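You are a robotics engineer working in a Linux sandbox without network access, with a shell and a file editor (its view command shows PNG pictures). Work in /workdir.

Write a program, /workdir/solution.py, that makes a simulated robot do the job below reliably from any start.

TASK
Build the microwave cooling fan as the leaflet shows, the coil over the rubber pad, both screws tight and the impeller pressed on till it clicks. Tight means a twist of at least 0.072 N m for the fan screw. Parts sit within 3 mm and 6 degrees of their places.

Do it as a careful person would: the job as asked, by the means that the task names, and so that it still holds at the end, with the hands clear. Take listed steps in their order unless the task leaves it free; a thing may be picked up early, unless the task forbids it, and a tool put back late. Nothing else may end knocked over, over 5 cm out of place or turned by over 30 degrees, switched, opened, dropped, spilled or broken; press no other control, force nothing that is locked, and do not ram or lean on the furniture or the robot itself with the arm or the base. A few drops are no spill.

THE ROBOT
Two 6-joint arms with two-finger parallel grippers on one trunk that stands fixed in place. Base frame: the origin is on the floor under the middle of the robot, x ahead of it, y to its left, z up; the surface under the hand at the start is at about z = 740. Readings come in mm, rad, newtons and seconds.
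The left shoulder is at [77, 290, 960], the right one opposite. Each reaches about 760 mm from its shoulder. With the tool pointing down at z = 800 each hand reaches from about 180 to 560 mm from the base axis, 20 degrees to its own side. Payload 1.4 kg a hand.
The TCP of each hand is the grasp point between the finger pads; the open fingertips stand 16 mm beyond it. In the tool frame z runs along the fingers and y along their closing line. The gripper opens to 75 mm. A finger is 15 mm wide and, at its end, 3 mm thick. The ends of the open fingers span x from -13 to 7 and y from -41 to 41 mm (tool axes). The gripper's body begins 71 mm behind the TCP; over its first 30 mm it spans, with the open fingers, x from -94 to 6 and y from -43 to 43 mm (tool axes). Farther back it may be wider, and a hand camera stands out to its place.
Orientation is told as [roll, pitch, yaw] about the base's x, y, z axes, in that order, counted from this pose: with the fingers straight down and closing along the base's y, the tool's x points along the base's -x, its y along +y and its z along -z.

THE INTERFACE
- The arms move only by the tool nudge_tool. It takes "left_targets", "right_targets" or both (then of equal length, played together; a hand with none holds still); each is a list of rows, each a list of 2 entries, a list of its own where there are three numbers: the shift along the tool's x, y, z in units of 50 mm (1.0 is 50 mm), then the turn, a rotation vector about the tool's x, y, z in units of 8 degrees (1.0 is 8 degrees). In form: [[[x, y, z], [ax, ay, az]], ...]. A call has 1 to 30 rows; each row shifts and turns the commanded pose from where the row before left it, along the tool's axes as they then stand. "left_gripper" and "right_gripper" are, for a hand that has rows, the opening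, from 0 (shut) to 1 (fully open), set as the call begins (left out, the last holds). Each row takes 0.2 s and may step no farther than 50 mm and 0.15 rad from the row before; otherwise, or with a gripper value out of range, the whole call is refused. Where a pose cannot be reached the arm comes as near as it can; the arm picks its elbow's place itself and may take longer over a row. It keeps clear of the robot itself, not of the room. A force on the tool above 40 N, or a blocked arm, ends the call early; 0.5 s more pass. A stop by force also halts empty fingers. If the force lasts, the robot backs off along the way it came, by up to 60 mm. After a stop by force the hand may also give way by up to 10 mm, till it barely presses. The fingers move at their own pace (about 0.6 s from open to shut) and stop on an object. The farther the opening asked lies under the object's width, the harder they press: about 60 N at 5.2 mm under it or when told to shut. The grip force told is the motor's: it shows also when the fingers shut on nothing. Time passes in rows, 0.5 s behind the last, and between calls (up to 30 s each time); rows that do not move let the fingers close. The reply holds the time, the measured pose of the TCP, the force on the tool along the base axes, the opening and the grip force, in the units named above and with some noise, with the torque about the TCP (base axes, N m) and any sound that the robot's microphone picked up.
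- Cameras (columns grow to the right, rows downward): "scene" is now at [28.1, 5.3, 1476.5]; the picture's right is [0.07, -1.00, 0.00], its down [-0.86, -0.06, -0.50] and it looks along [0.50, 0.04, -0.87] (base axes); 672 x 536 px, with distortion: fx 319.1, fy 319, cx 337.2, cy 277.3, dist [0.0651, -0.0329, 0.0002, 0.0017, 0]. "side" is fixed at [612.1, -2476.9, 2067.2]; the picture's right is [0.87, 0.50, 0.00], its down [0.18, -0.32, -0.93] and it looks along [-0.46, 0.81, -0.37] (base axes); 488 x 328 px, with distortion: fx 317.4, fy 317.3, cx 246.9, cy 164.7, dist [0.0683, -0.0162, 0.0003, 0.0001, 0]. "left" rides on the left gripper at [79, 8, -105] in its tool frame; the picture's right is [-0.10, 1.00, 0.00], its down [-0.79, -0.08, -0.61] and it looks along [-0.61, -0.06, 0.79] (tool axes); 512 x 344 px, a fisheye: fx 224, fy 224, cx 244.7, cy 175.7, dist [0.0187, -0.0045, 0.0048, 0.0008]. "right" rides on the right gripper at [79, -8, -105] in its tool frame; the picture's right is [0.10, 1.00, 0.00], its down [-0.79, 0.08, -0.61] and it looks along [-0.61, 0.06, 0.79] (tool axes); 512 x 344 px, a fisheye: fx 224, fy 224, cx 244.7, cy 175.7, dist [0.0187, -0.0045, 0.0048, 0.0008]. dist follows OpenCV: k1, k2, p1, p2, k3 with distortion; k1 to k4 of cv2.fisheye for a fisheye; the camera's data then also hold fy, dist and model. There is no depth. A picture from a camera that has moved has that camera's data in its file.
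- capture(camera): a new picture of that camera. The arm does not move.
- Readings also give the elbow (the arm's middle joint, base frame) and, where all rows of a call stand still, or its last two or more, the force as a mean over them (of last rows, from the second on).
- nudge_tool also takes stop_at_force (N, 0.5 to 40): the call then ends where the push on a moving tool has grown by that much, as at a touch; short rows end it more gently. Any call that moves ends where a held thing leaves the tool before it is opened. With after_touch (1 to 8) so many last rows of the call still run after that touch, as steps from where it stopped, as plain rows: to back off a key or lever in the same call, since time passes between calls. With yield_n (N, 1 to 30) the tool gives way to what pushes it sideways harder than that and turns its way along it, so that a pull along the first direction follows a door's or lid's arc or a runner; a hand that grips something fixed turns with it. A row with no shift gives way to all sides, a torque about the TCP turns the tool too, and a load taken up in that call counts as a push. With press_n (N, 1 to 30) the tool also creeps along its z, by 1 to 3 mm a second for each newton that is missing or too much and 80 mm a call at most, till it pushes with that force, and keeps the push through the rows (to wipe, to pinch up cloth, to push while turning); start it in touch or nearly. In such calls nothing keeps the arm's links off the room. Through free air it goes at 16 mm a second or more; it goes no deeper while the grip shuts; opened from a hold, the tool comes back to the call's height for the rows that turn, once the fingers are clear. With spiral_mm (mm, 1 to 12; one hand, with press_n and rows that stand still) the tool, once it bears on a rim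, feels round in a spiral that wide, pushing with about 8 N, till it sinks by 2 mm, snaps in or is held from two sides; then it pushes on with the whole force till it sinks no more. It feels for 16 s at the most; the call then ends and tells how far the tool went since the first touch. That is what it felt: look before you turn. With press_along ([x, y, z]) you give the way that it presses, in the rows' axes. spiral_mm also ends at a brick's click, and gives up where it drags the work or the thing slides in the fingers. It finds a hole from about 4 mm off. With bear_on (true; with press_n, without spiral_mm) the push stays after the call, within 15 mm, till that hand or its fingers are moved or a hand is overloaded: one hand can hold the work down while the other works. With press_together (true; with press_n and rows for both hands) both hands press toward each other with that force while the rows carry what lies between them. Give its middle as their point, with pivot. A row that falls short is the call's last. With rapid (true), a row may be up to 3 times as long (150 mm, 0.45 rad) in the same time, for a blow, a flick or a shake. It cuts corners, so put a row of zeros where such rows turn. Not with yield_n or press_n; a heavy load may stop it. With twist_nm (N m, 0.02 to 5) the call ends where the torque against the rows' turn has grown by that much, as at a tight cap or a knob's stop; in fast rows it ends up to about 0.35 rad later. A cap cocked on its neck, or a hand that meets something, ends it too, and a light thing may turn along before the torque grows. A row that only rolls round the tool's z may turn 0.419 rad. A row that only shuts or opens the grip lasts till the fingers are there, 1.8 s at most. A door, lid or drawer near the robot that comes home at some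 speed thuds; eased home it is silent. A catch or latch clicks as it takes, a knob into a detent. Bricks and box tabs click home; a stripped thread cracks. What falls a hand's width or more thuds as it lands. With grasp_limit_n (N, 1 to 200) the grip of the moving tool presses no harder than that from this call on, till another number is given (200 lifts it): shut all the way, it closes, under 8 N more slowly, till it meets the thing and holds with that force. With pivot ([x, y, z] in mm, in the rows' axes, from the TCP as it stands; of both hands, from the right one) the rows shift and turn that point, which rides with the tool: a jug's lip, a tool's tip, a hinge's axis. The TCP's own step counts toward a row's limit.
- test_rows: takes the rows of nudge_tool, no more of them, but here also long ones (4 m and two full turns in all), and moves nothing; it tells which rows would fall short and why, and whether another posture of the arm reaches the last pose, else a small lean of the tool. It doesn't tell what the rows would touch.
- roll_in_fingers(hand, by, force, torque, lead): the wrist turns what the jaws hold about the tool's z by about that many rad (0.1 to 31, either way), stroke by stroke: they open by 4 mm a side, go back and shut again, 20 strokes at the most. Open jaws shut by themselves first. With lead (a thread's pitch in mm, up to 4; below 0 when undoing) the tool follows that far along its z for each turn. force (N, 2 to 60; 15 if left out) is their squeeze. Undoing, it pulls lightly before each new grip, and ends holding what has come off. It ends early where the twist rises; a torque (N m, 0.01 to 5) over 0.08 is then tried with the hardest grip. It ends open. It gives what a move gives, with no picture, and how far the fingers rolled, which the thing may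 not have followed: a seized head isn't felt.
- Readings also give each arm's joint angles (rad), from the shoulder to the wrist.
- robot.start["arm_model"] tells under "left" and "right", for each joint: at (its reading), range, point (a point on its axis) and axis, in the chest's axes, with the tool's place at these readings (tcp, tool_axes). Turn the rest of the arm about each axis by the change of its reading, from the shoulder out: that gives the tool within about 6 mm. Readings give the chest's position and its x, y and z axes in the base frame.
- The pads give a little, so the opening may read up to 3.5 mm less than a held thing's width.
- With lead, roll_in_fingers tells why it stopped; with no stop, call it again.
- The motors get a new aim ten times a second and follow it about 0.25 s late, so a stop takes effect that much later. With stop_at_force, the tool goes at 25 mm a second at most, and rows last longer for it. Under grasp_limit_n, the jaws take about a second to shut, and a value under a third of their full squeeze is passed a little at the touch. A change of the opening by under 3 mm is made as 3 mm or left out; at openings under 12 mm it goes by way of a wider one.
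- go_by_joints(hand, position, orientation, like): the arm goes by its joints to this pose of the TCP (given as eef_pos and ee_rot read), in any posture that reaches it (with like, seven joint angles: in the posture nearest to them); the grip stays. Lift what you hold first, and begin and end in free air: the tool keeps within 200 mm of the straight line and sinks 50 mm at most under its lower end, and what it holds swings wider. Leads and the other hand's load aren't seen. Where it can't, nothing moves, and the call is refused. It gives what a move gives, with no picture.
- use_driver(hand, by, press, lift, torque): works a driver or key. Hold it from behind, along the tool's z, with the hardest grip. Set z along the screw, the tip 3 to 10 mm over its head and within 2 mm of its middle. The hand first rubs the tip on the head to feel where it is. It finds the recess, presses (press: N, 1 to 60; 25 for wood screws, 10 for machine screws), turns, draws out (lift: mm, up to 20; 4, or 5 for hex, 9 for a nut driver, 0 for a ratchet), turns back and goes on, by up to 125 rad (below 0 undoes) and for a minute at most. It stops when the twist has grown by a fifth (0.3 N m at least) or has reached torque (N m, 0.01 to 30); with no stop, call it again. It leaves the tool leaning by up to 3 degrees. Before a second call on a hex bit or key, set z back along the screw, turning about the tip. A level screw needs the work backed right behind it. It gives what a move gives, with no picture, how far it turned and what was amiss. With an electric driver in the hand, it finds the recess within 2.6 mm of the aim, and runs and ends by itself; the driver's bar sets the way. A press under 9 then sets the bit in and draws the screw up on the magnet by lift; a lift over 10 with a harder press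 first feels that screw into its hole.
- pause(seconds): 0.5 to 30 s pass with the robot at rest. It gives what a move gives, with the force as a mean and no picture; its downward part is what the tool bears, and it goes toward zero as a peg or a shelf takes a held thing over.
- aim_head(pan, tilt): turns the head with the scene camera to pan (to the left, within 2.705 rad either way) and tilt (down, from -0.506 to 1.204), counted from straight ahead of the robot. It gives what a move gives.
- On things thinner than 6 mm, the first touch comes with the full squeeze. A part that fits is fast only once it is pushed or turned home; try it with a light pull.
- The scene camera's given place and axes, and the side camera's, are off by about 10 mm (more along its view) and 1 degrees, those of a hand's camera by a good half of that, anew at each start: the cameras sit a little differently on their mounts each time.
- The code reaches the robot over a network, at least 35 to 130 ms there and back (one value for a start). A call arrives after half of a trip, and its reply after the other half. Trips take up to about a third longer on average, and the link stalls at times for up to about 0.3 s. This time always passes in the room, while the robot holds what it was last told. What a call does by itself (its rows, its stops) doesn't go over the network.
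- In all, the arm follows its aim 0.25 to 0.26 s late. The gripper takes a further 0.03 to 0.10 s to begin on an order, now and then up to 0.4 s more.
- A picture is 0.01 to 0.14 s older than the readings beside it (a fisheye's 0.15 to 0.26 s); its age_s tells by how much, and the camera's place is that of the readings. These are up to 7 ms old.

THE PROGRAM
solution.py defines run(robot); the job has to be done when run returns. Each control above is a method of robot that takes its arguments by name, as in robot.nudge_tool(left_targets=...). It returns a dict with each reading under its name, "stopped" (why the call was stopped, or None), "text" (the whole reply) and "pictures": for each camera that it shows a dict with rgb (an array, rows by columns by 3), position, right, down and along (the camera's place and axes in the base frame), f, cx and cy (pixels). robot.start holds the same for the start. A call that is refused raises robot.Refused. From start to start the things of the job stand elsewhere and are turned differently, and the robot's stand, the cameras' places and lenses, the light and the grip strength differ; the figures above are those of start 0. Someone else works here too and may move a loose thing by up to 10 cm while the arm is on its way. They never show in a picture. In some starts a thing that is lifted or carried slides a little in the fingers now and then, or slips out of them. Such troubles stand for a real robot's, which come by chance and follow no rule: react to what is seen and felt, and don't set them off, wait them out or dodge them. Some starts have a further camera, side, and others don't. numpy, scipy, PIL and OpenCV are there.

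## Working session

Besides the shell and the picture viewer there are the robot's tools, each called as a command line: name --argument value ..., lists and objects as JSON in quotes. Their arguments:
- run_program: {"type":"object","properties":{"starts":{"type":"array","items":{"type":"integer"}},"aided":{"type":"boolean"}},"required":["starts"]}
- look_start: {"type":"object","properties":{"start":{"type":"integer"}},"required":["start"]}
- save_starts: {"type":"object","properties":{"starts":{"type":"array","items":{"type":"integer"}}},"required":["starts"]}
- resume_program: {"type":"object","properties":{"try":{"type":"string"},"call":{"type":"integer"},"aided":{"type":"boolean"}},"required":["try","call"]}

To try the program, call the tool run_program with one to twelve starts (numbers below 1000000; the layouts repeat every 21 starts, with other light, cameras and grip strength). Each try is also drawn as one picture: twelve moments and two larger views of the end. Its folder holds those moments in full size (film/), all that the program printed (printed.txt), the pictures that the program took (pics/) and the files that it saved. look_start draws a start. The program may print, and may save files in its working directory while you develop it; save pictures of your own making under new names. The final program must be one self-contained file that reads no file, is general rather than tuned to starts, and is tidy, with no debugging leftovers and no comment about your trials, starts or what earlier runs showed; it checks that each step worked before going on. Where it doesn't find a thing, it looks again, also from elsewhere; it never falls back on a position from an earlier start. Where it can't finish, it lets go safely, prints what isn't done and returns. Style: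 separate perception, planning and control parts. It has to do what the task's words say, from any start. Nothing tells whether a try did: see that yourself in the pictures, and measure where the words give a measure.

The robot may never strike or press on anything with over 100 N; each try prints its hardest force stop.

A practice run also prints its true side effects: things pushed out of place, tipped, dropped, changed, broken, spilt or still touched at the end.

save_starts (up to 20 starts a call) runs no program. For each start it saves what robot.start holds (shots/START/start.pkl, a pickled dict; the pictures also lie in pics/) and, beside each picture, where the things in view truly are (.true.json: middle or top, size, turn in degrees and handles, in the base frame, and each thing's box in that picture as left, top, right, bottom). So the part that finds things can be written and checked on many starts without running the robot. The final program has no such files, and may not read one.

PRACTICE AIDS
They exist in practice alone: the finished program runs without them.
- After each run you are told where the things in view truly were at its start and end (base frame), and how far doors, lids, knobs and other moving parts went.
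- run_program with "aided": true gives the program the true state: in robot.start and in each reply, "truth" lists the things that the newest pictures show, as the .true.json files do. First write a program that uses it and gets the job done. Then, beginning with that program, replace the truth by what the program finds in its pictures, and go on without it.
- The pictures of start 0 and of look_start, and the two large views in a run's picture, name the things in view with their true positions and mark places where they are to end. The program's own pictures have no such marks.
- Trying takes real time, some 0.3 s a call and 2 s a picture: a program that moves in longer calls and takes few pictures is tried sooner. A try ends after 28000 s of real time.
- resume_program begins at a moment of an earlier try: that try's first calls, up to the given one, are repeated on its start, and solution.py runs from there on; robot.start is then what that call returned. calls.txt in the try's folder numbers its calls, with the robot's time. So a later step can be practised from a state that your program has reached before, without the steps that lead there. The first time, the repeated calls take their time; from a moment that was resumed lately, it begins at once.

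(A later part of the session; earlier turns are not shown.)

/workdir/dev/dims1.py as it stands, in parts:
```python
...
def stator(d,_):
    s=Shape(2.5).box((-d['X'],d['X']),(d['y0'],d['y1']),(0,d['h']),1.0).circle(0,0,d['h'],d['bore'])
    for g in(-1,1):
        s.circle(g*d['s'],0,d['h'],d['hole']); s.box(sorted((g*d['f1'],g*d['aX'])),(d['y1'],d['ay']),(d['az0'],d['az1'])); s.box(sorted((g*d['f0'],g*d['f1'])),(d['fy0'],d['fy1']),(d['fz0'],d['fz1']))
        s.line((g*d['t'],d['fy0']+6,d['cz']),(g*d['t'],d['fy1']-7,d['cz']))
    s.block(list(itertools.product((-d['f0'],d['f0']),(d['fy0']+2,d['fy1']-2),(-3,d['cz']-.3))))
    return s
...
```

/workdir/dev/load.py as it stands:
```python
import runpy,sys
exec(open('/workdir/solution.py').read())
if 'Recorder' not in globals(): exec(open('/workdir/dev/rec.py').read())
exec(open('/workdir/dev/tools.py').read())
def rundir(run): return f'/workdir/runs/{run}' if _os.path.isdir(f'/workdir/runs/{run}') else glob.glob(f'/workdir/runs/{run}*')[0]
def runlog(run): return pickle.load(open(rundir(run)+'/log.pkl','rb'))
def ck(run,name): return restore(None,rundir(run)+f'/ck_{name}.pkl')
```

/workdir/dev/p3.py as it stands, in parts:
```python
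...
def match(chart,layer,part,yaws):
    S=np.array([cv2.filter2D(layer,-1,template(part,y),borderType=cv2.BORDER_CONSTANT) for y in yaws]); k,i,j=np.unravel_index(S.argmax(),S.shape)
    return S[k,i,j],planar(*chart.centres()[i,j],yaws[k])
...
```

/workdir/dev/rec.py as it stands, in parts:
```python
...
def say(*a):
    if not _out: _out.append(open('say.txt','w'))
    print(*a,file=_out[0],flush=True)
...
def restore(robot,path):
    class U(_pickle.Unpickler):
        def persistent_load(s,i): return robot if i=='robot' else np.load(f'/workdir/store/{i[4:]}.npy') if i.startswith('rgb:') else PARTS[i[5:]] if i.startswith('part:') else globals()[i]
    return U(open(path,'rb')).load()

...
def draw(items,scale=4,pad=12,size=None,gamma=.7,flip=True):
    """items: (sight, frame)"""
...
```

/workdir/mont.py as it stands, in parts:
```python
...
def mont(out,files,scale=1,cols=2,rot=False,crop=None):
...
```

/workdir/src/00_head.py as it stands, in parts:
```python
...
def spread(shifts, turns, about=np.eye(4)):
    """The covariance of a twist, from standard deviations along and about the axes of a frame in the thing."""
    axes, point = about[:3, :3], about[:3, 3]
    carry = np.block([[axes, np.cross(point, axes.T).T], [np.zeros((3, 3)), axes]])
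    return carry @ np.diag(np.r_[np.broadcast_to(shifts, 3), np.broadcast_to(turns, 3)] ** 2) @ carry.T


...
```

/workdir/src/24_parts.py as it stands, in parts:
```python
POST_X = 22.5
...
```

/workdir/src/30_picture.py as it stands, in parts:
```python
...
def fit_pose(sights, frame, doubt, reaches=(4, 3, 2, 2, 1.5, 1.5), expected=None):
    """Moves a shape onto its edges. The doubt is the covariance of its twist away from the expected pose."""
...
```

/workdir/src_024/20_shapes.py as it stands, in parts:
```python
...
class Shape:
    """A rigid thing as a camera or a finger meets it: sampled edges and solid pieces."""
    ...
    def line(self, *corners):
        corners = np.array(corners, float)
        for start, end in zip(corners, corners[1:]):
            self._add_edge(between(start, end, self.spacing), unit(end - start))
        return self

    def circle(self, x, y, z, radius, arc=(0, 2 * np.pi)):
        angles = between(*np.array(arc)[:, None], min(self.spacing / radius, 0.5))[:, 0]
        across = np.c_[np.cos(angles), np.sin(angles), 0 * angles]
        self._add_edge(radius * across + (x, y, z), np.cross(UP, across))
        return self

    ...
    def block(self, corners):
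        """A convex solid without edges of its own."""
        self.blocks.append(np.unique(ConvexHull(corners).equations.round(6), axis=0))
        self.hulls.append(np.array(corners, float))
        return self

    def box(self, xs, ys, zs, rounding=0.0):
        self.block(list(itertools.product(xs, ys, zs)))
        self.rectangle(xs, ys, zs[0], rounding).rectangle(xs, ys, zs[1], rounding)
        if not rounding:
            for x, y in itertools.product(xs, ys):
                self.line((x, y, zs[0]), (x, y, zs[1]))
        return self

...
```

```bash
cd /workdir; cat src/20_shapes.py | grep -nE "def |class |\"\"\"" | cut -c1-170; sed -n 76,253p src/30_picture.py | grep -nE "def |class |\"\"\"" | cut -c1-190
```

```text
6:class Shape:
7:    """A rigid thing as a camera or a finger meets it: sampled edges and solid pieces."""
9:    def __init__(self, spacing=2.0):
17:    def _add_edge(self, points, tangents):
21:    def line(self, *corners):
27:    def circle(self, x, y, z, radius, arc=(0, 2 * np.pi)):
33:    def rectangle(self, xs, ys, z, rounding=0.0):
41:    def block(self, corners):
42:        """A convex solid without edges of its own."""
47:    def box(self, xs, ys, zs, rounding=0.0):
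55:    def cylinder(self, x, y, zs, radius, hole=0.0):
61:    def edges(self, eye):
62:        """Points and tangents of all edges, with the cylinders' outlines as seen from the eye."""
73:    def hides(self, eye, points, grown=-0.15):
74:        """Which points a solid hides from the eye."""
92:    def distance(self, points):
93:        """A lower bound of each point's distance from the solids; below zero inside them."""
103:    def ball(self):
104:        """The middle and the radius of a ball that holds the shape."""
109:    def skin(self):
110:        """Points all over the solids' surfaces."""
116:    def facets(self):
117:        """Points and normals on the cylinders, one for each square mm."""
128:def between(start, end, spacing):
2:    def share(self, colour):
3:        """How well each pixel has this colour, from 0 to 255."""
12:    def paleness(self, close):
13:        """From -1 for the tint of the table round about to 1 for that of steel. From close by, dim steel counts too."""
19:    def beside(self, things):
20:        """1 for the pixels that show neither the hand nor these things, else 0."""
31:    def gradient(self, blur):
35:    def project(self, points):
36:        """Pixels of points given in the camera's frame."""
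42:    def rays(self, pixels):
43:        """Unit directions, in the camera's frame, in which pixels look."""
50:    def inside(self, pixels):
54:    def find_edges(self, pixels, normals, reach):
55:        """How far along each normal the nearest strong edge lies, and its contrast."""
69:class Sight:
70:    """A shape in a picture. The camera and the screens, which may hide it, share one frame."""
77:    def edges(self, frame):
78:        """The visible edge points of the shape at this pose, with their pixels and normals."""
90:    def linearised(self, frame, reach):
91:        """How the edges move with a twist of the pose, how far off they are, and their weights."""
103:class Fit:
110:def fit_pose(sights, frame, doubt, reaches=(4, 3, 2, 2, 1.5, 1.5), expected=None):
111:    """Moves a shape onto its edges. The doubt is the covariance of its twist away from the expected pose."""
126:def scan(sight, frame, steps, blur=1.2):
127:    """How well the shape's edges lie on the picture's for each shift (in the camera's parent axes)."""
140:def locate(sights, frame, steps, doubt, turns=(np.eye(4),), reaches=(3, 2, 2, 1.5, 1.5)):
141:    """Fits a shape, beginning at whichever of the shifts and turns suits the pictures best."""
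149:def gleam(sight, frame, steps):
150:    """How much paleness (square mm) a steel shape explains, for each shift: it is pale where it mirrors what is above."""
163:def locate_steel(sights, frames, steps, penalties=0.0):
164:    """Of these poses and shifts the one that gleams most, and its mean gleam."""
170:def locate_screw(sights, screw, reach, angles=HEADINGS):
171:    """The pose of a lying screw, sought this far away and turned by these angles, and its gleam.
174:    """
```

```bash
cd /workdir; sed -n 128,224p src/30_picture.py; cat > dev/d9.py <<'E'
exec(open('/workdir/dev/load.py').read())
import random
S=[]
for f in sorted(glob.glob('/workdir/runs/026_*/say.txt')):
    for l in open(f):
        m=__import__('re').match(r'  ~ \[(\d+)\] (resight|held) stator q(\S+)',l)
        if m and float(m[3])>0.4: S.append((f[:-8],int(m[1]),m[2]))
random.seed(1); random.shuffle(S); out=[]; per={}
for d,n,k in S:
    if per.get(d,0)>=(9 if d.endswith('249') else 4): continue
    for f in glob.glob(d+'/seen/%04d_*.pkl'%n):
        tag,sight,fit,before=restore(None,f)
        if tag==k+' stator': out.append((sight,fit.frame)); per[d]=per.get(d,0)+1
print(len(out))
def shape(p):
    x,y0,y1,z0,lx,lxo,ly,lz0,lz1,fx,fy0,fy1,fz0,fz1,r,h,cz=p
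    s=Shape(2.5).box((-x,x),(y0,y1),(z0,20),rounding=1).circle(0,0,20,r)
    for side in (-1,1):
        s.circle(side*POST_X,0,20,h)
        s.box(sorted((side*lx,side*lxo)),(y1,ly),(lz0,lz1))
        s.box(sorted((side*fx,side*lx)),(fy0,fy1),(fz0,fz1))
        s.line((side*6.3,25,cz+.3),(side*6.3,42,cz+.3))
    return s.block(list(itertools.product((-fx,fx),(fy0+2,fy1-2),(fz0+1.8,cz))))
p=np.array([29.5,-20.5,18.3,2,19.2,29.5,42.3,2,19,16.8,19.3,48.8,-4.8,24.8,14.6,4.4,24.])
def score(p,update=False):
    s=shape(p); tot=[]
    for i,(sight,frame) in enumerate(out):
        g=copy.copy(sight); g.shape=s
        fit=fit_pose([g],frame,spread(3,0.05),(3,2,1.5,1.5) if update else (2,1.5)); tot.append(fit.quality)
        if update: out[i]=(sight,fit.frame)
    return np.mean(tot)
t=__import__('time').time()
score(p,True); best=score(p,True); best=score(p); print(best,__import__('time').time()-t,flush=True)
for step in (1.0,0.5,0.3):
    for i in range(len(p)):
        for sg in (1,-1):
            ok=False
            while True:
                q=p.copy(); q[i]+=sg*step; v=score(q)
                if v<=best+2e-4: break
                p,best,ok=q,v,True
            if ok: break
    score(p,True); best=score(p); print(step,round(best,3),p,flush=True)
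pickle.dump(p,open('/workdir/v/stator.pkl','wb'))
ims=[]
for sight,frame in out[:12]:
    g=copy.copy(sight); g.shape=shape(p); ims.append(draw([(g,frame)],size=310,pad=10))
mont('/workdir/v/a.png',ims,1.0,4)
E
rm -f v/a.png; timeout 560 python dev/d9.py
```

```text
    def find_edges(self, pixels, normals, reach):
        """How far along each normal the nearest strong edge lies, and its contrast."""
        steps = np.arange(-reach - 1, reach + 1.01, 0.5)
        lines = (pixels[:, None] + steps[:, None] * normals[:, None]).astype(np.float32)
        profiles = cv2.remap(self.smooth, lines, None, cv2.INTER_CUBIC, borderMode=cv2.BORDER_REPLICATE)
        slopes, steps = norm(profiles[:, 2:] - profiles[:, :-2]), steps[2:-2]
        before, here, after = slopes[:, :-2], slopes[:, 1:-1], slopes[:, 2:]
        merit = np.sqrt(here) * np.exp(-(steps / reach) ** 2) * (here >= before) * (here > after)
        best = np.arange(len(pixels)), merit.argmax(1)
        bend = np.minimum(before[best] - 2 * here[best] + after[best], -1e-6)
        contrast = here[best] * (merit[best] > 0)
        return steps[best[1]] + np.clip(0.25 * (before[best] - after[best]) / bend, -0.5, 0.5), contrast


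@dataclass
class Sight:
    """A shape in a picture. The camera and the screens, which may hide it, share one frame."""

    picture: Picture
    shape: Shape
    camera: np.ndarray
    screens: list = field(default_factory=list)

    def edges(self, frame):
        """The visible edge points of the shape at this pose, with their pixels and normals."""
        to_camera = inverse(self.camera) @ frame
        eye = inverse(to_camera)[:3, 3]
        points, tangents = self.shape.edges(eye)
        pixels = self.picture.project(apply(to_camera, points))
        shown = self.picture.inside(pixels) & ~self.shape.hides(eye, points)
        for shape, place in self.screens:
            back = inverse(place)
            shown[shown] = ~shape.hides(apply(back, self.camera[:3, 3]), apply(back @ frame, points[shown]), 0.6)
        along = self.picture.project(apply(to_camera, points + 0.1 * tangents)) - pixels
        return points[shown], pixels[shown], unit(along[shown])[:, ::-1] * (1, -1)

    def linearised(self, frame, reach):
        """How the edges move with a twist of the pose, how far off they are, and their weights."""
        points, pixels, normals = self.edges(frame)
        if not len(points):
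            return np.empty((0, 6)), np.empty(0), np.empty(0)
        to_camera = inverse(self.camera) @ frame
        nearby = self.picture.project(apply(to_camera, points + 0.01 * np.eye(3)[:, None]))
        slopes = ((nearby - pixels) * normals).sum(-1).T / 0.01
        offsets, contrast = self.picture.find_edges(pixels, normals, reach)
        return np.c_[slopes, np.cross(points, slopes)], offsets, contrast ** 2 / (contrast ** 2 + 30)


@dataclass
class Fit:
    frame: np.ndarray
    covariance: np.ndarray
    quality: float
    count: int


def fit_pose(sights, frame, doubt, reaches=(4, 3, 2, 2, 1.5, 1.5), expected=None):
    """Moves a shape onto its edges. The doubt is the covariance of its twist away from the expected pose."""
    expected = frame if expected is None else expected
    prior = np.linalg.inv(doubt)
    for reach in reaches:
        slopes, offsets, strength = map(np.concatenate, zip(*(s.linearised(frame, reach) for s in sights)))
        drift, step = to_twist(inverse(expected) @ frame), np.zeros(6)
        for tolerance in np.maximum(0.35, reach * np.array([0.5, 0.3, 0.22, 0.17])):
            weights = strength / (1 + ((offsets - slopes @ step) / tolerance) ** 2) ** 2 / (3 * tolerance ** 2)
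            information = slopes.T @ (slopes * weights[:, None]) + prior
            step = np.linalg.solve(information, slopes.T @ (weights * offsets) - prior @ drift)
        frame = frame @ from_twist(step)
    agreement = strength * np.exp(-((offsets - slopes @ step) / 0.8) ** 2)
    return Fit(frame, np.linalg.inv(information), agreement.sum() / max(len(agreement), 8), len(agreement))


def scan(sight, frame, steps, blur=1.2):
    """How well the shape's edges lie on the picture's for each shift (in the camera's parent axes)."""
    points, _, normals = sight.edges(frame)
    if len(points) < 8:
        return np.zeros(len(steps))
    chosen = slice(None, None, 1 + len(points) // 160)
    back = inverse(sight.camera)
    spots = apply(back @ frame, points[chosen]) + (steps @ back[:3, :3].T)[:, None]
    pixels = np.clip(np.rint(sight.picture.project(spots)).astype(int), 0, sight.picture.size - 1)
    across = np.einsum("spcd,pd->spc", sight.picture.gradient(blur)[pixels[..., 1], pixels[..., 0]], normals[chosen])
    contrast = norm(across) * blur
    return (contrast / (contrast + 6)).mean(1)


def locate(sights, frame, steps, doubt, turns=(np.eye(4),), reaches=(3, 2, 2, 1.5, 1.5)):
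    """Fits a shape, beginning at whichever of the shifts and turns suits the pictures best."""
    starts = [frame @ turned for turned in turns]
    blur = 1.2 if len(steps) < 2 or norm(steps[1] - steps[0]) < 1.6 else 1.8
    scores = np.array([sum(scan(sight, start, steps, blur) for sight in sights) for start in starts])
    which, step = np.unravel_index(scores.argmax(), scores.shape)
    return fit_pose(sights, moved(starts[which], steps[step]), doubt, reaches)


def gleam(sight, frame, steps):
49
0.6076202258604106 0.9497606754302979
1.0 0.624 [ 29.5 -20.5  19.3   2.   19.2  29.5  42.3   2.   19.   16.8  19.3  48.8  -4.8  24.8  14.6   4.4  25. ]
0.5 0.642 [ 29.5 -20.5  19.3   2.5  19.2  29.5  41.8   1.5  19.5  16.8  19.8  48.3  -4.8  25.3  14.6   4.4  25. ]
0.3 0.663 [ 29.5 -20.5  19.6   2.2  19.2  29.5  41.5   1.8  19.5  16.5  20.7  48.3  -4.5  25.3  14.9   4.4  25. ]
```

View /workdir/v/a.png

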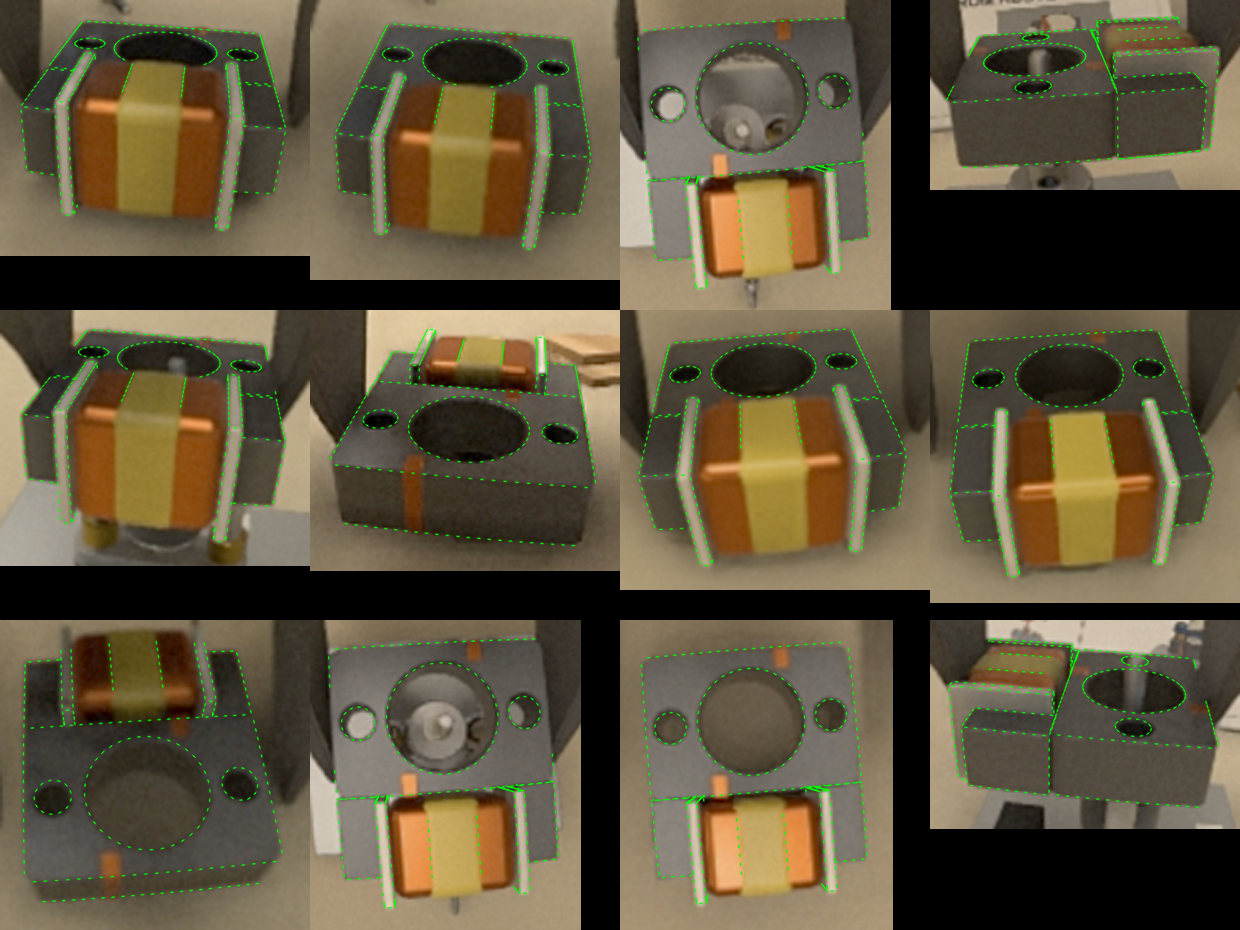

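```bash
cd /workdir; wc -l src/*.py; cat build.sh; cat src/00_head.py src/10_kin.py src/40_calib.py
```

```text
   161 src/00_head.py
   103 src/10_kin.py
   131 src/20_shapes.py
    69 src/22_hand.py
   216 src/24_parts.py
   253 src/30_picture.py
   141 src/35_map.py
   108 src/40_calib.py
   297 src/45_bench.py
   382 src/50_plan.py
    69 src/55_swing.py
   319 src/60_arm.py
   128 src/70_scout.py
   230 src/80_handle.py
   157 src/85_screw.py
   140 src/90_job.py
  2904 total
#!/bin/bash
# build.sh [dev files...]: concatenates the sources
rm -rf claims; mkdir claims
cat src/*.py "$@" > solution.py; python -c "import solution"
"""Builds the microwave cooling fan from the parts scattered on the bench.

Lengths are in mm and angles in rad. A pose is a 4x4 matrix.
"""
import contextlib
import copy
import itertools
from dataclasses import astuple, dataclass, field, replace
from functools import cached_property, lru_cache

import cv2
import numpy as np
from scipy.optimize import least_squares
from scipy.spatial import ConvexHull
from scipy.spatial.transform import Rotation

cv2.setNumThreads(1)

TABLE_Z = 740.0
SIDES = ("left", "right")
UP = np.array([0.0, 0.0, 1.0])
HEADINGS = np.arange(24) * np.pi / 12


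class Failed(Exception):
    """A step did not work; the message says what was seen or felt."""


class Slipped(Failed):
    """What the fingers held has left them."""


class Stopped(Failed):
    """An arm has been stopped on its way."""


class Gone(Failed):
    """A thing is not where it was last seen."""

    def __init__(self, thing):
        super().__init__(f"the {thing.part.name} is not where it was")
        self.thing = thing


# ======================================================================
# Geometry
# ======================================================================

def pose(rotation=None, position=None):
    out = np.eye(4)
    if rotation is not None:
        out[:3, :3] = rotation
    if position is not None:
        out[:3, 3] = position
    return out


def shift(x, y, z):
    return pose(position=(x, y, z))


def moved(frame, step):
    """The frame shifted by a step given in the axes of its parent."""
    return pose(position=step) @ frame


def inverse(frame):
    return np.linalg.inv(frame)


def apply(frame, points):
    """Points given in a frame, or in each of several frames, in the parent's axes."""
    points = np.asarray(points, float)
    origin = frame[..., None, :3, 3] if frame.ndim > 2 and points.ndim > 1 else frame[..., :3, 3]
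    return points @ frame[..., :3, :3].swapaxes(-1, -2) + origin


def rotation(vector):
    return cv2.Rodrigues(np.asarray(vector, float))[0]


def rotation_vector(matrix):
    return Rotation.from_matrix(matrix).as_rotvec()


def from_twist(twist):
    return pose(rotation(twist[3:]), twist[:3])


def to_twist(frame):
    return np.r_[frame[:3, 3], rotation_vector(frame[:3, :3])]


def turn(axis, angle):
    """Poses turned about the x, y or z axis (0, 1, 2), one for each angle."""
    angle = np.asarray(angle, float)
    i, j = (axis + 1) % 3, (axis + 2) % 3
    out = np.tile(np.eye(4), angle.shape + (1, 1))
    out[..., i, i] = out[..., j, j] = np.cos(angle)
    out[..., j, i] = np.sin(angle)
    out[..., i, j] = -np.sin(angle)
    return out


def planar(x, y, yaw=0.0, z=TABLE_Z):
    return shift(x, y, z) @ turn(2, yaw)


def heading(frame):
    return np.arctan2(frame[1, 0], frame[0, 0])


def lean(frame):
    return np.arccos(np.clip(frame[2, 2], -1, 1))


def unit(vectors):
    return vectors / np.maximum(norm(vectors)[..., None], 1e-12)


def norm(vectors):
    return np.linalg.norm(vectors, axis=-1)


def wrap(angle, period=2 * np.pi):
    return (angle + period / 2) % period - period / 2


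def blend(start, end, share):
    turned = rotation_vector(start[:3, :3].T @ end[:3, :3])
    return pose(start[:3, :3] @ rotation(turned * share),
                start[:3, 3] + share * (end[:3, 3] - start[:3, 3]))


def along_ray(frame, eye, rise, point=(0, 0, 0)):
    """The frame moved along the line of sight from the eye to one of its points, so that it rises by this much."""
    way = apply(frame, point) - eye
    return moved(frame, way * rise / way[2])


def spread(shifts, turns, about=np.eye(4)):
    """The covariance of a twist, from standard deviations along and about the axes of a frame in the thing."""
    axes, point = about[:3, :3], about[:3, 3]
    carry = np.block([[axes, np.cross(point, axes.T).T], [np.zeros((3, 3)), axes]])
    return carry @ np.diag(np.r_[np.broadcast_to(shifts, 3), np.broadcast_to(turns, 3)] ** 2) @ carry.T


def lattice(spacing, *extents):
    """All points of a grid that reaches this far either way along each axis."""
    axes = [np.arange(-(e // spacing), e // spacing + 1) * spacing for e in extents]
    return np.stack(np.meshgrid(*axes, indexing="ij"), -1).reshape(-1, len(extents)).astype(float)


TOOL_DOWN = pose(np.diag([-1.0, 1.0, -1.0]))


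def tool_pose(position, yaw=0.0, pitch=0.0):
    """A tool pointing down. Yaw 0 has the camera on the -x side; a negative pitch lowers it."""
    return shift(*position) @ turn(2, yaw) @ turn(1, pitch) @ TOOL_DOWN


# ======================================================================
# Kinematics
# ======================================================================

class Kinematics:
    """One arm. The left arm's angles are mirrored so that both arms share the formulas."""

    SHOULDER = 20.0
    UPPER = 264.0
    FORE = np.array([245.0, 60.0])
    WRIST = 74.0
    HAND = np.array([44.0, 0.0, 166.3])
    REAL_JOINTS = [0, 1, 3, 4, 5, 6]

    def __init__(self, side, start):
        self.sign = np.array([-1, 1, 1, 1, -1, -1] if side == "left" else [1] * 6)
        self.root = np.array([60.0, 300.0 if side == "left" else -300.0, 960.0])
        limits = np.array(start["arm_model"][side]["range"])[self.REAL_JOINTS]
        self.mirror_at = np.array([0, 0, 0, 0, np.pi if side == "left" else 0, 0])
        self.limits = np.sort(self.own_angles(limits.T).T, axis=1)

    def own_angles(self, angles):
        return self.mirror_at + self.sign * angles

    def frames(self, q):
        """The frame after each joint, and the tool's."""
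        q = np.moveaxis(np.asarray(q, float), -1, 0)
        right_angle = np.pi / 2
        out = [shift(*self.root) @ turn(2, q[0])]
        out.append(out[-1] @ shift(self.SHOULDER, 0, 0) @ turn(1, q[1]))
        out.append(out[-1] @ shift(0, 0, self.UPPER) @ turn(1, q[2] - right_angle))
        out.append(out[-1] @ shift(self.FORE[0], 0, self.FORE[1]) @ turn(1, q[3] - right_angle))
        out.append(out[-1] @ shift(0, 0, -self.WRIST) @ turn(0, right_angle - q[4]))
        out.append(out[-1] @ turn(2, -q[5]))
        out.append(out[-1] @ TOOL_DOWN @ shift(*self.HAND))
        return out

    def forward(self, q):
        return self.frames(q)[-1]

    def jacobian(self, q, point=None):
        """How a point of the hand (rows 0 to 2) and the hand's turn (3 to 5) follow each joint."""
        frames = self.frames(q)
        point = frames[-1][..., :3, 3] if point is None else point
        axes = np.stack([sign * frame[..., :3, column] for frame, column, sign
                         in zip(frames, (2, 1, 1, 1, 0, 2), (1, 1, 1, 1, -1, -1))], -2)
        arms = np.stack([point - frame[..., :3, 3] for frame in frames[:6]], -2)
        return np.swapaxes(np.concatenate([np.cross(axes, arms), axes], -1), -1, -2)

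    def solve(self, tools):
        """The joint angles for tool poses; the elbow is straight where they are out of reach."""
        axes = tools[..., :3, :3]
        wrist = tools[..., :3, 3] - axes @ self.HAND - self.root
        swing = np.arctan2(wrist[..., 1], wrist[..., 0])
        local = turn(2, -swing)[..., :3, :3] @ axes @ TOOL_DOWN[:3, :3]
        pitch = np.arctan2(local[..., 0, 2], local[..., 2, 2])
        sideways = np.arcsin(np.clip(-local[..., 1, 2], -1, 1))
        roll = np.arctan2(local[..., 1, 0], local[..., 1, 1])
        out = np.hypot(wrist[..., 0], wrist[..., 1]) - self.SHOULDER + self.WRIST * np.sin(pitch)
        up = wrist[..., 2] + self.WRIST * np.cos(pitch)
        fore = norm(self.FORE)
        cosine = (out ** 2 + up ** 2 - self.UPPER ** 2 - fore ** 2) / (2 * self.UPPER * fore)
        bend = np.arccos(np.clip(cosine, -1, 1))
        shoulder = np.arctan2(out, up) - np.arctan2(fore * np.sin(bend), self.UPPER + fore * np.cos(bend))
        elbow = bend + np.arctan2(self.FORE[1], self.FORE[0])
        return np.stack([swing, shoulder, elbow, pitch - shoulder - elbow + np.pi, np.pi / 2 - sideways, -roll], -1)

    def within_limits(self, q):
        low, high = self.limits[:, 0] + 0.012, self.limits[:, 1] - 0.012
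        low[2] = max(low[2], np.arctan2(self.FORE[1], self.FORE[0]) + 0.02)
        return np.clip(q, low, high)

    def bend(self, q):
        """How far the elbow is from being straight."""
        return q[..., 2] - np.arctan2(self.FORE[1], self.FORE[0])

    def margin(self, q):
        """How far (rad) the joints stay inside their limits, the elbow from being straight and the hand from the trunk."""
        x, y, z = np.moveaxis(apply(self.forward(q), Hand.CORNERS), -1, 0)
        trunk = (x - np.where(np.abs(y) > 420, 50, np.where(z < 955, 152, 112))).min(-1) / 400
        return np.minimum.reduce([np.minimum(q - self.limits[:, 0], self.limits[:, 1] - q).min(-1), (self.bend(q) - 0.2) / 3, trunk])

    def refine(self, q, tool):
        """Joint angles that agree best with both the angle readings and the finer pose reading."""
        here = self.forward(q)
        error = np.r_[tool[:3, 3] - here[:3, 3], rotation_vector(tool[:3, :3] @ here[:3, :3].T)]
        jacobian = self.jacobian(q)
        noise = np.diag([0.1] * 3 + [0.0007] * 3) ** 2 / 0.001 ** 2
        return q + jacobian.T @ np.linalg.solve(jacobian @ jacobian.T + noise, error)

    def gravity_torques(self, q):
        """Rough torque (N m) of the arm's weight on each joint."""
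        frames = self.frames(q)
        at = [frame[..., :3, 3] for frame in frames]
        hand = (frames[6] @ np.array([-35.0, 0.0, -80.0, 1.0]))[..., :3]
        masses = ((1.47, (at[1] + at[2]) / 2, 2), (0.98, (at[2] + at[3]) / 2, 3),
                  (0.47, at[4], 4), (1.1, 0.35 * at[4] + 0.65 * hand, 6))
        torques = 0.0
        for mass, point, joints in masses:
            torques = torques - 9.81e-3 * mass * self.jacobian(q, point)[..., 2, :] * (np.arange(6) < joints)
        return torques



# ======================================================================
# Perception: calibration
# ======================================================================

class Calibration:
    """Where the hand and its camera truly are for given readings."""

    OFFSET, FLEX, HAND, ROOT = slice(0, 6), slice(6, 12), slice(12, 18), slice(18, 24)
    USUAL = np.r_[np.zeros(6), 0, 0.0006, 0.001, 0.010, 0.015, 0, np.zeros(12)]
    SPREAD = np.r_[0.03, 0.02, 0.02, 0.04, 0.03, 0.06, 1e-6, 4e-4, 4e-4, 0.004, 0.004, 1e-6,
                   0.8, 0.6, 0.6, 0.004, 0.007, 0.004, 1.0, 1.0, 3.0, 0.004, 0.007, 1e-6]
    JOINT_NOISE = 0.0013

    def __init__(self, kinematics, mount):
        self.kinematics, self.mount = kinematics, mount
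        self.values = self.USUAL.copy()
        self.table_tint = None

    def _trunk(self, values):
        return shift(*self.kinematics.root) @ from_twist(values[self.ROOT]) @ shift(*-self.kinematics.root)

    def tool(self, q, values=None, torques=None):
        v = self.values if values is None else values
        torques = self.kinematics.gravity_torques(q) if torques is None else torques
        flange = self.kinematics.forward(q + v[self.OFFSET] + v[self.FLEX] * torques)
        return self._trunk(v) @ flange @ from_twist(v[self.HAND])

    def joints(self, tools):
        """The readings that bring the hand to these poses, and their margins from the limits."""
        v = self.values
        q = self.kinematics.solve(inverse(self._trunk(v)) @ tools @ inverse(from_twist(v[self.HAND])))
        read = q - v[self.OFFSET] - v[self.FLEX] * self.kinematics.gravity_torques(q)
        return read, np.where(self.kinematics.bend(q) > 1e-6, self.kinematics.margin(read), -1.0)

    def lower(self, by):
        """Notes that the hand is this much lower than was thought."""
        self.values = self.values - by * np.eye(len(self.values))[self.ROOT][2]

    def find_mount(self, pictures):
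        """Places the camera on the hand by the outlines of the fingers."""
        sights = [Sight(p, Hand.shape(round(p.opening, 1)), self.mount) for p in pictures]
        steps = lattice(1.5, 16, 13, 20)
        best = steps[sum(scan(s, np.eye(4), steps) for s in sights).argmax()]
        fit = fit_pose(sights, shift(*best), spread(6, 0.006), expected=np.eye(4))
        if fit.quality < 0.5:
            raise Failed("the hand's camera does not show the fingers clearly")
        self.mount = inverse(fit.frame) @ self.mount

    def find_tint(self, pictures):
        """Takes the commonest tint on the bench for the table's, as this camera shows it."""
        tints = np.vstack([p.logarithms[2::4, 2::4, 1:][p.on_bench] for p in pictures])
        counts, *edges = np.histogram2d(*tints.T, bins=np.arange(-0.7, 0.7, 0.01))
        peak = np.unravel_index(cv2.GaussianBlur(counts, (0, 0), 1.2).argmax(), counts.shape)
        self.table_tint = edges[0][list(peak)] + 0.005


@dataclass
class Sighting:
    """A thing's pose in a camera's frame, and the covariance of that pose."""

    picture: Picture
    thing: Thing
    seen: np.ndarray
    covariance: np.ndarray


def calibrate(sightings):
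    """Fits the arms' errors, and the places of the sighted things on the table, to the sightings."""
    things = list(dict.fromkeys(s.thing for s in sightings))
    calibrations = list(dict.fromkeys(s.picture.arm.calibration for s in sightings))
    frames, count = np.array([thing.frame for thing in things]), 3 * len(things)

    def misfit_of(calibration):
        group = [s for s in sightings if s.picture.arm.calibration is calibration]
        index = [things.index(s.thing) for s in group]
        joints = np.array([s.picture.joints for s in group])
        torques = calibration.kinematics.gravity_torques(joints)
        seen = calibration.mount @ np.array([s.seen for s in group])
        jacobians = calibration.kinematics.jacobian(joints, frames[index, :3, 3]) * Calibration.JOINT_NOISE
        local = np.array([np.kron(np.eye(2), frame[:3, :3].T) for frame in frames[index]]) @ jacobians
        noise = np.array([s.covariance for s in group]) + local @ local.swapaxes(1, 2) + spread(0.3, 0.003)
        whiten = np.linalg.inv(np.linalg.cholesky(noise))

        def misfit(scaled, places):
            tools = calibration.tool(joints, Calibration.USUAL + scaled * Calibration.SPREAD, torques)
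            error = inverse(places[index]) @ tools @ seen
            return (whiten @ np.c_[error[:, :3, 3], rotation_vector(error[:, :3, :3])][..., None]).ravel()
        return misfit

    def places_of(x):
        steps = x[:count].reshape(-1, 3)
        places = turn(2, steps[:, 2] / 100) @ frames
        places[:, :3, 3] = frames[:, :3, 3] + steps * (1, 1, 0)
        return places

    def residuals(x):
        places = places_of(x)
        errors = np.concatenate([f(scaled, places) for f, scaled in zip(misfits, np.split(x[count:], len(misfits)))])
        return np.r_[errors / (1 + (errors / 2.5) ** 2) ** 0.3, x[:count] / 100, x[count:]]

    misfits = [misfit_of(calibration) for calibration in calibrations]
    start = np.r_[np.zeros(count), np.concatenate([(c.values - c.USUAL) / c.SPREAD for c in calibrations])]
    solution = least_squares(residuals, start, method="lm", max_nfev=10 * len(start), ftol=1e-3).x
    for calibration, scaled in zip(calibrations, np.split(solution[count:], len(calibrations))):
        calibration.values = Calibration.USUAL + scaled * Calibration.SPREAD
    for thing, place in zip(things, places_of(solution)):
        thing.frame = place
```

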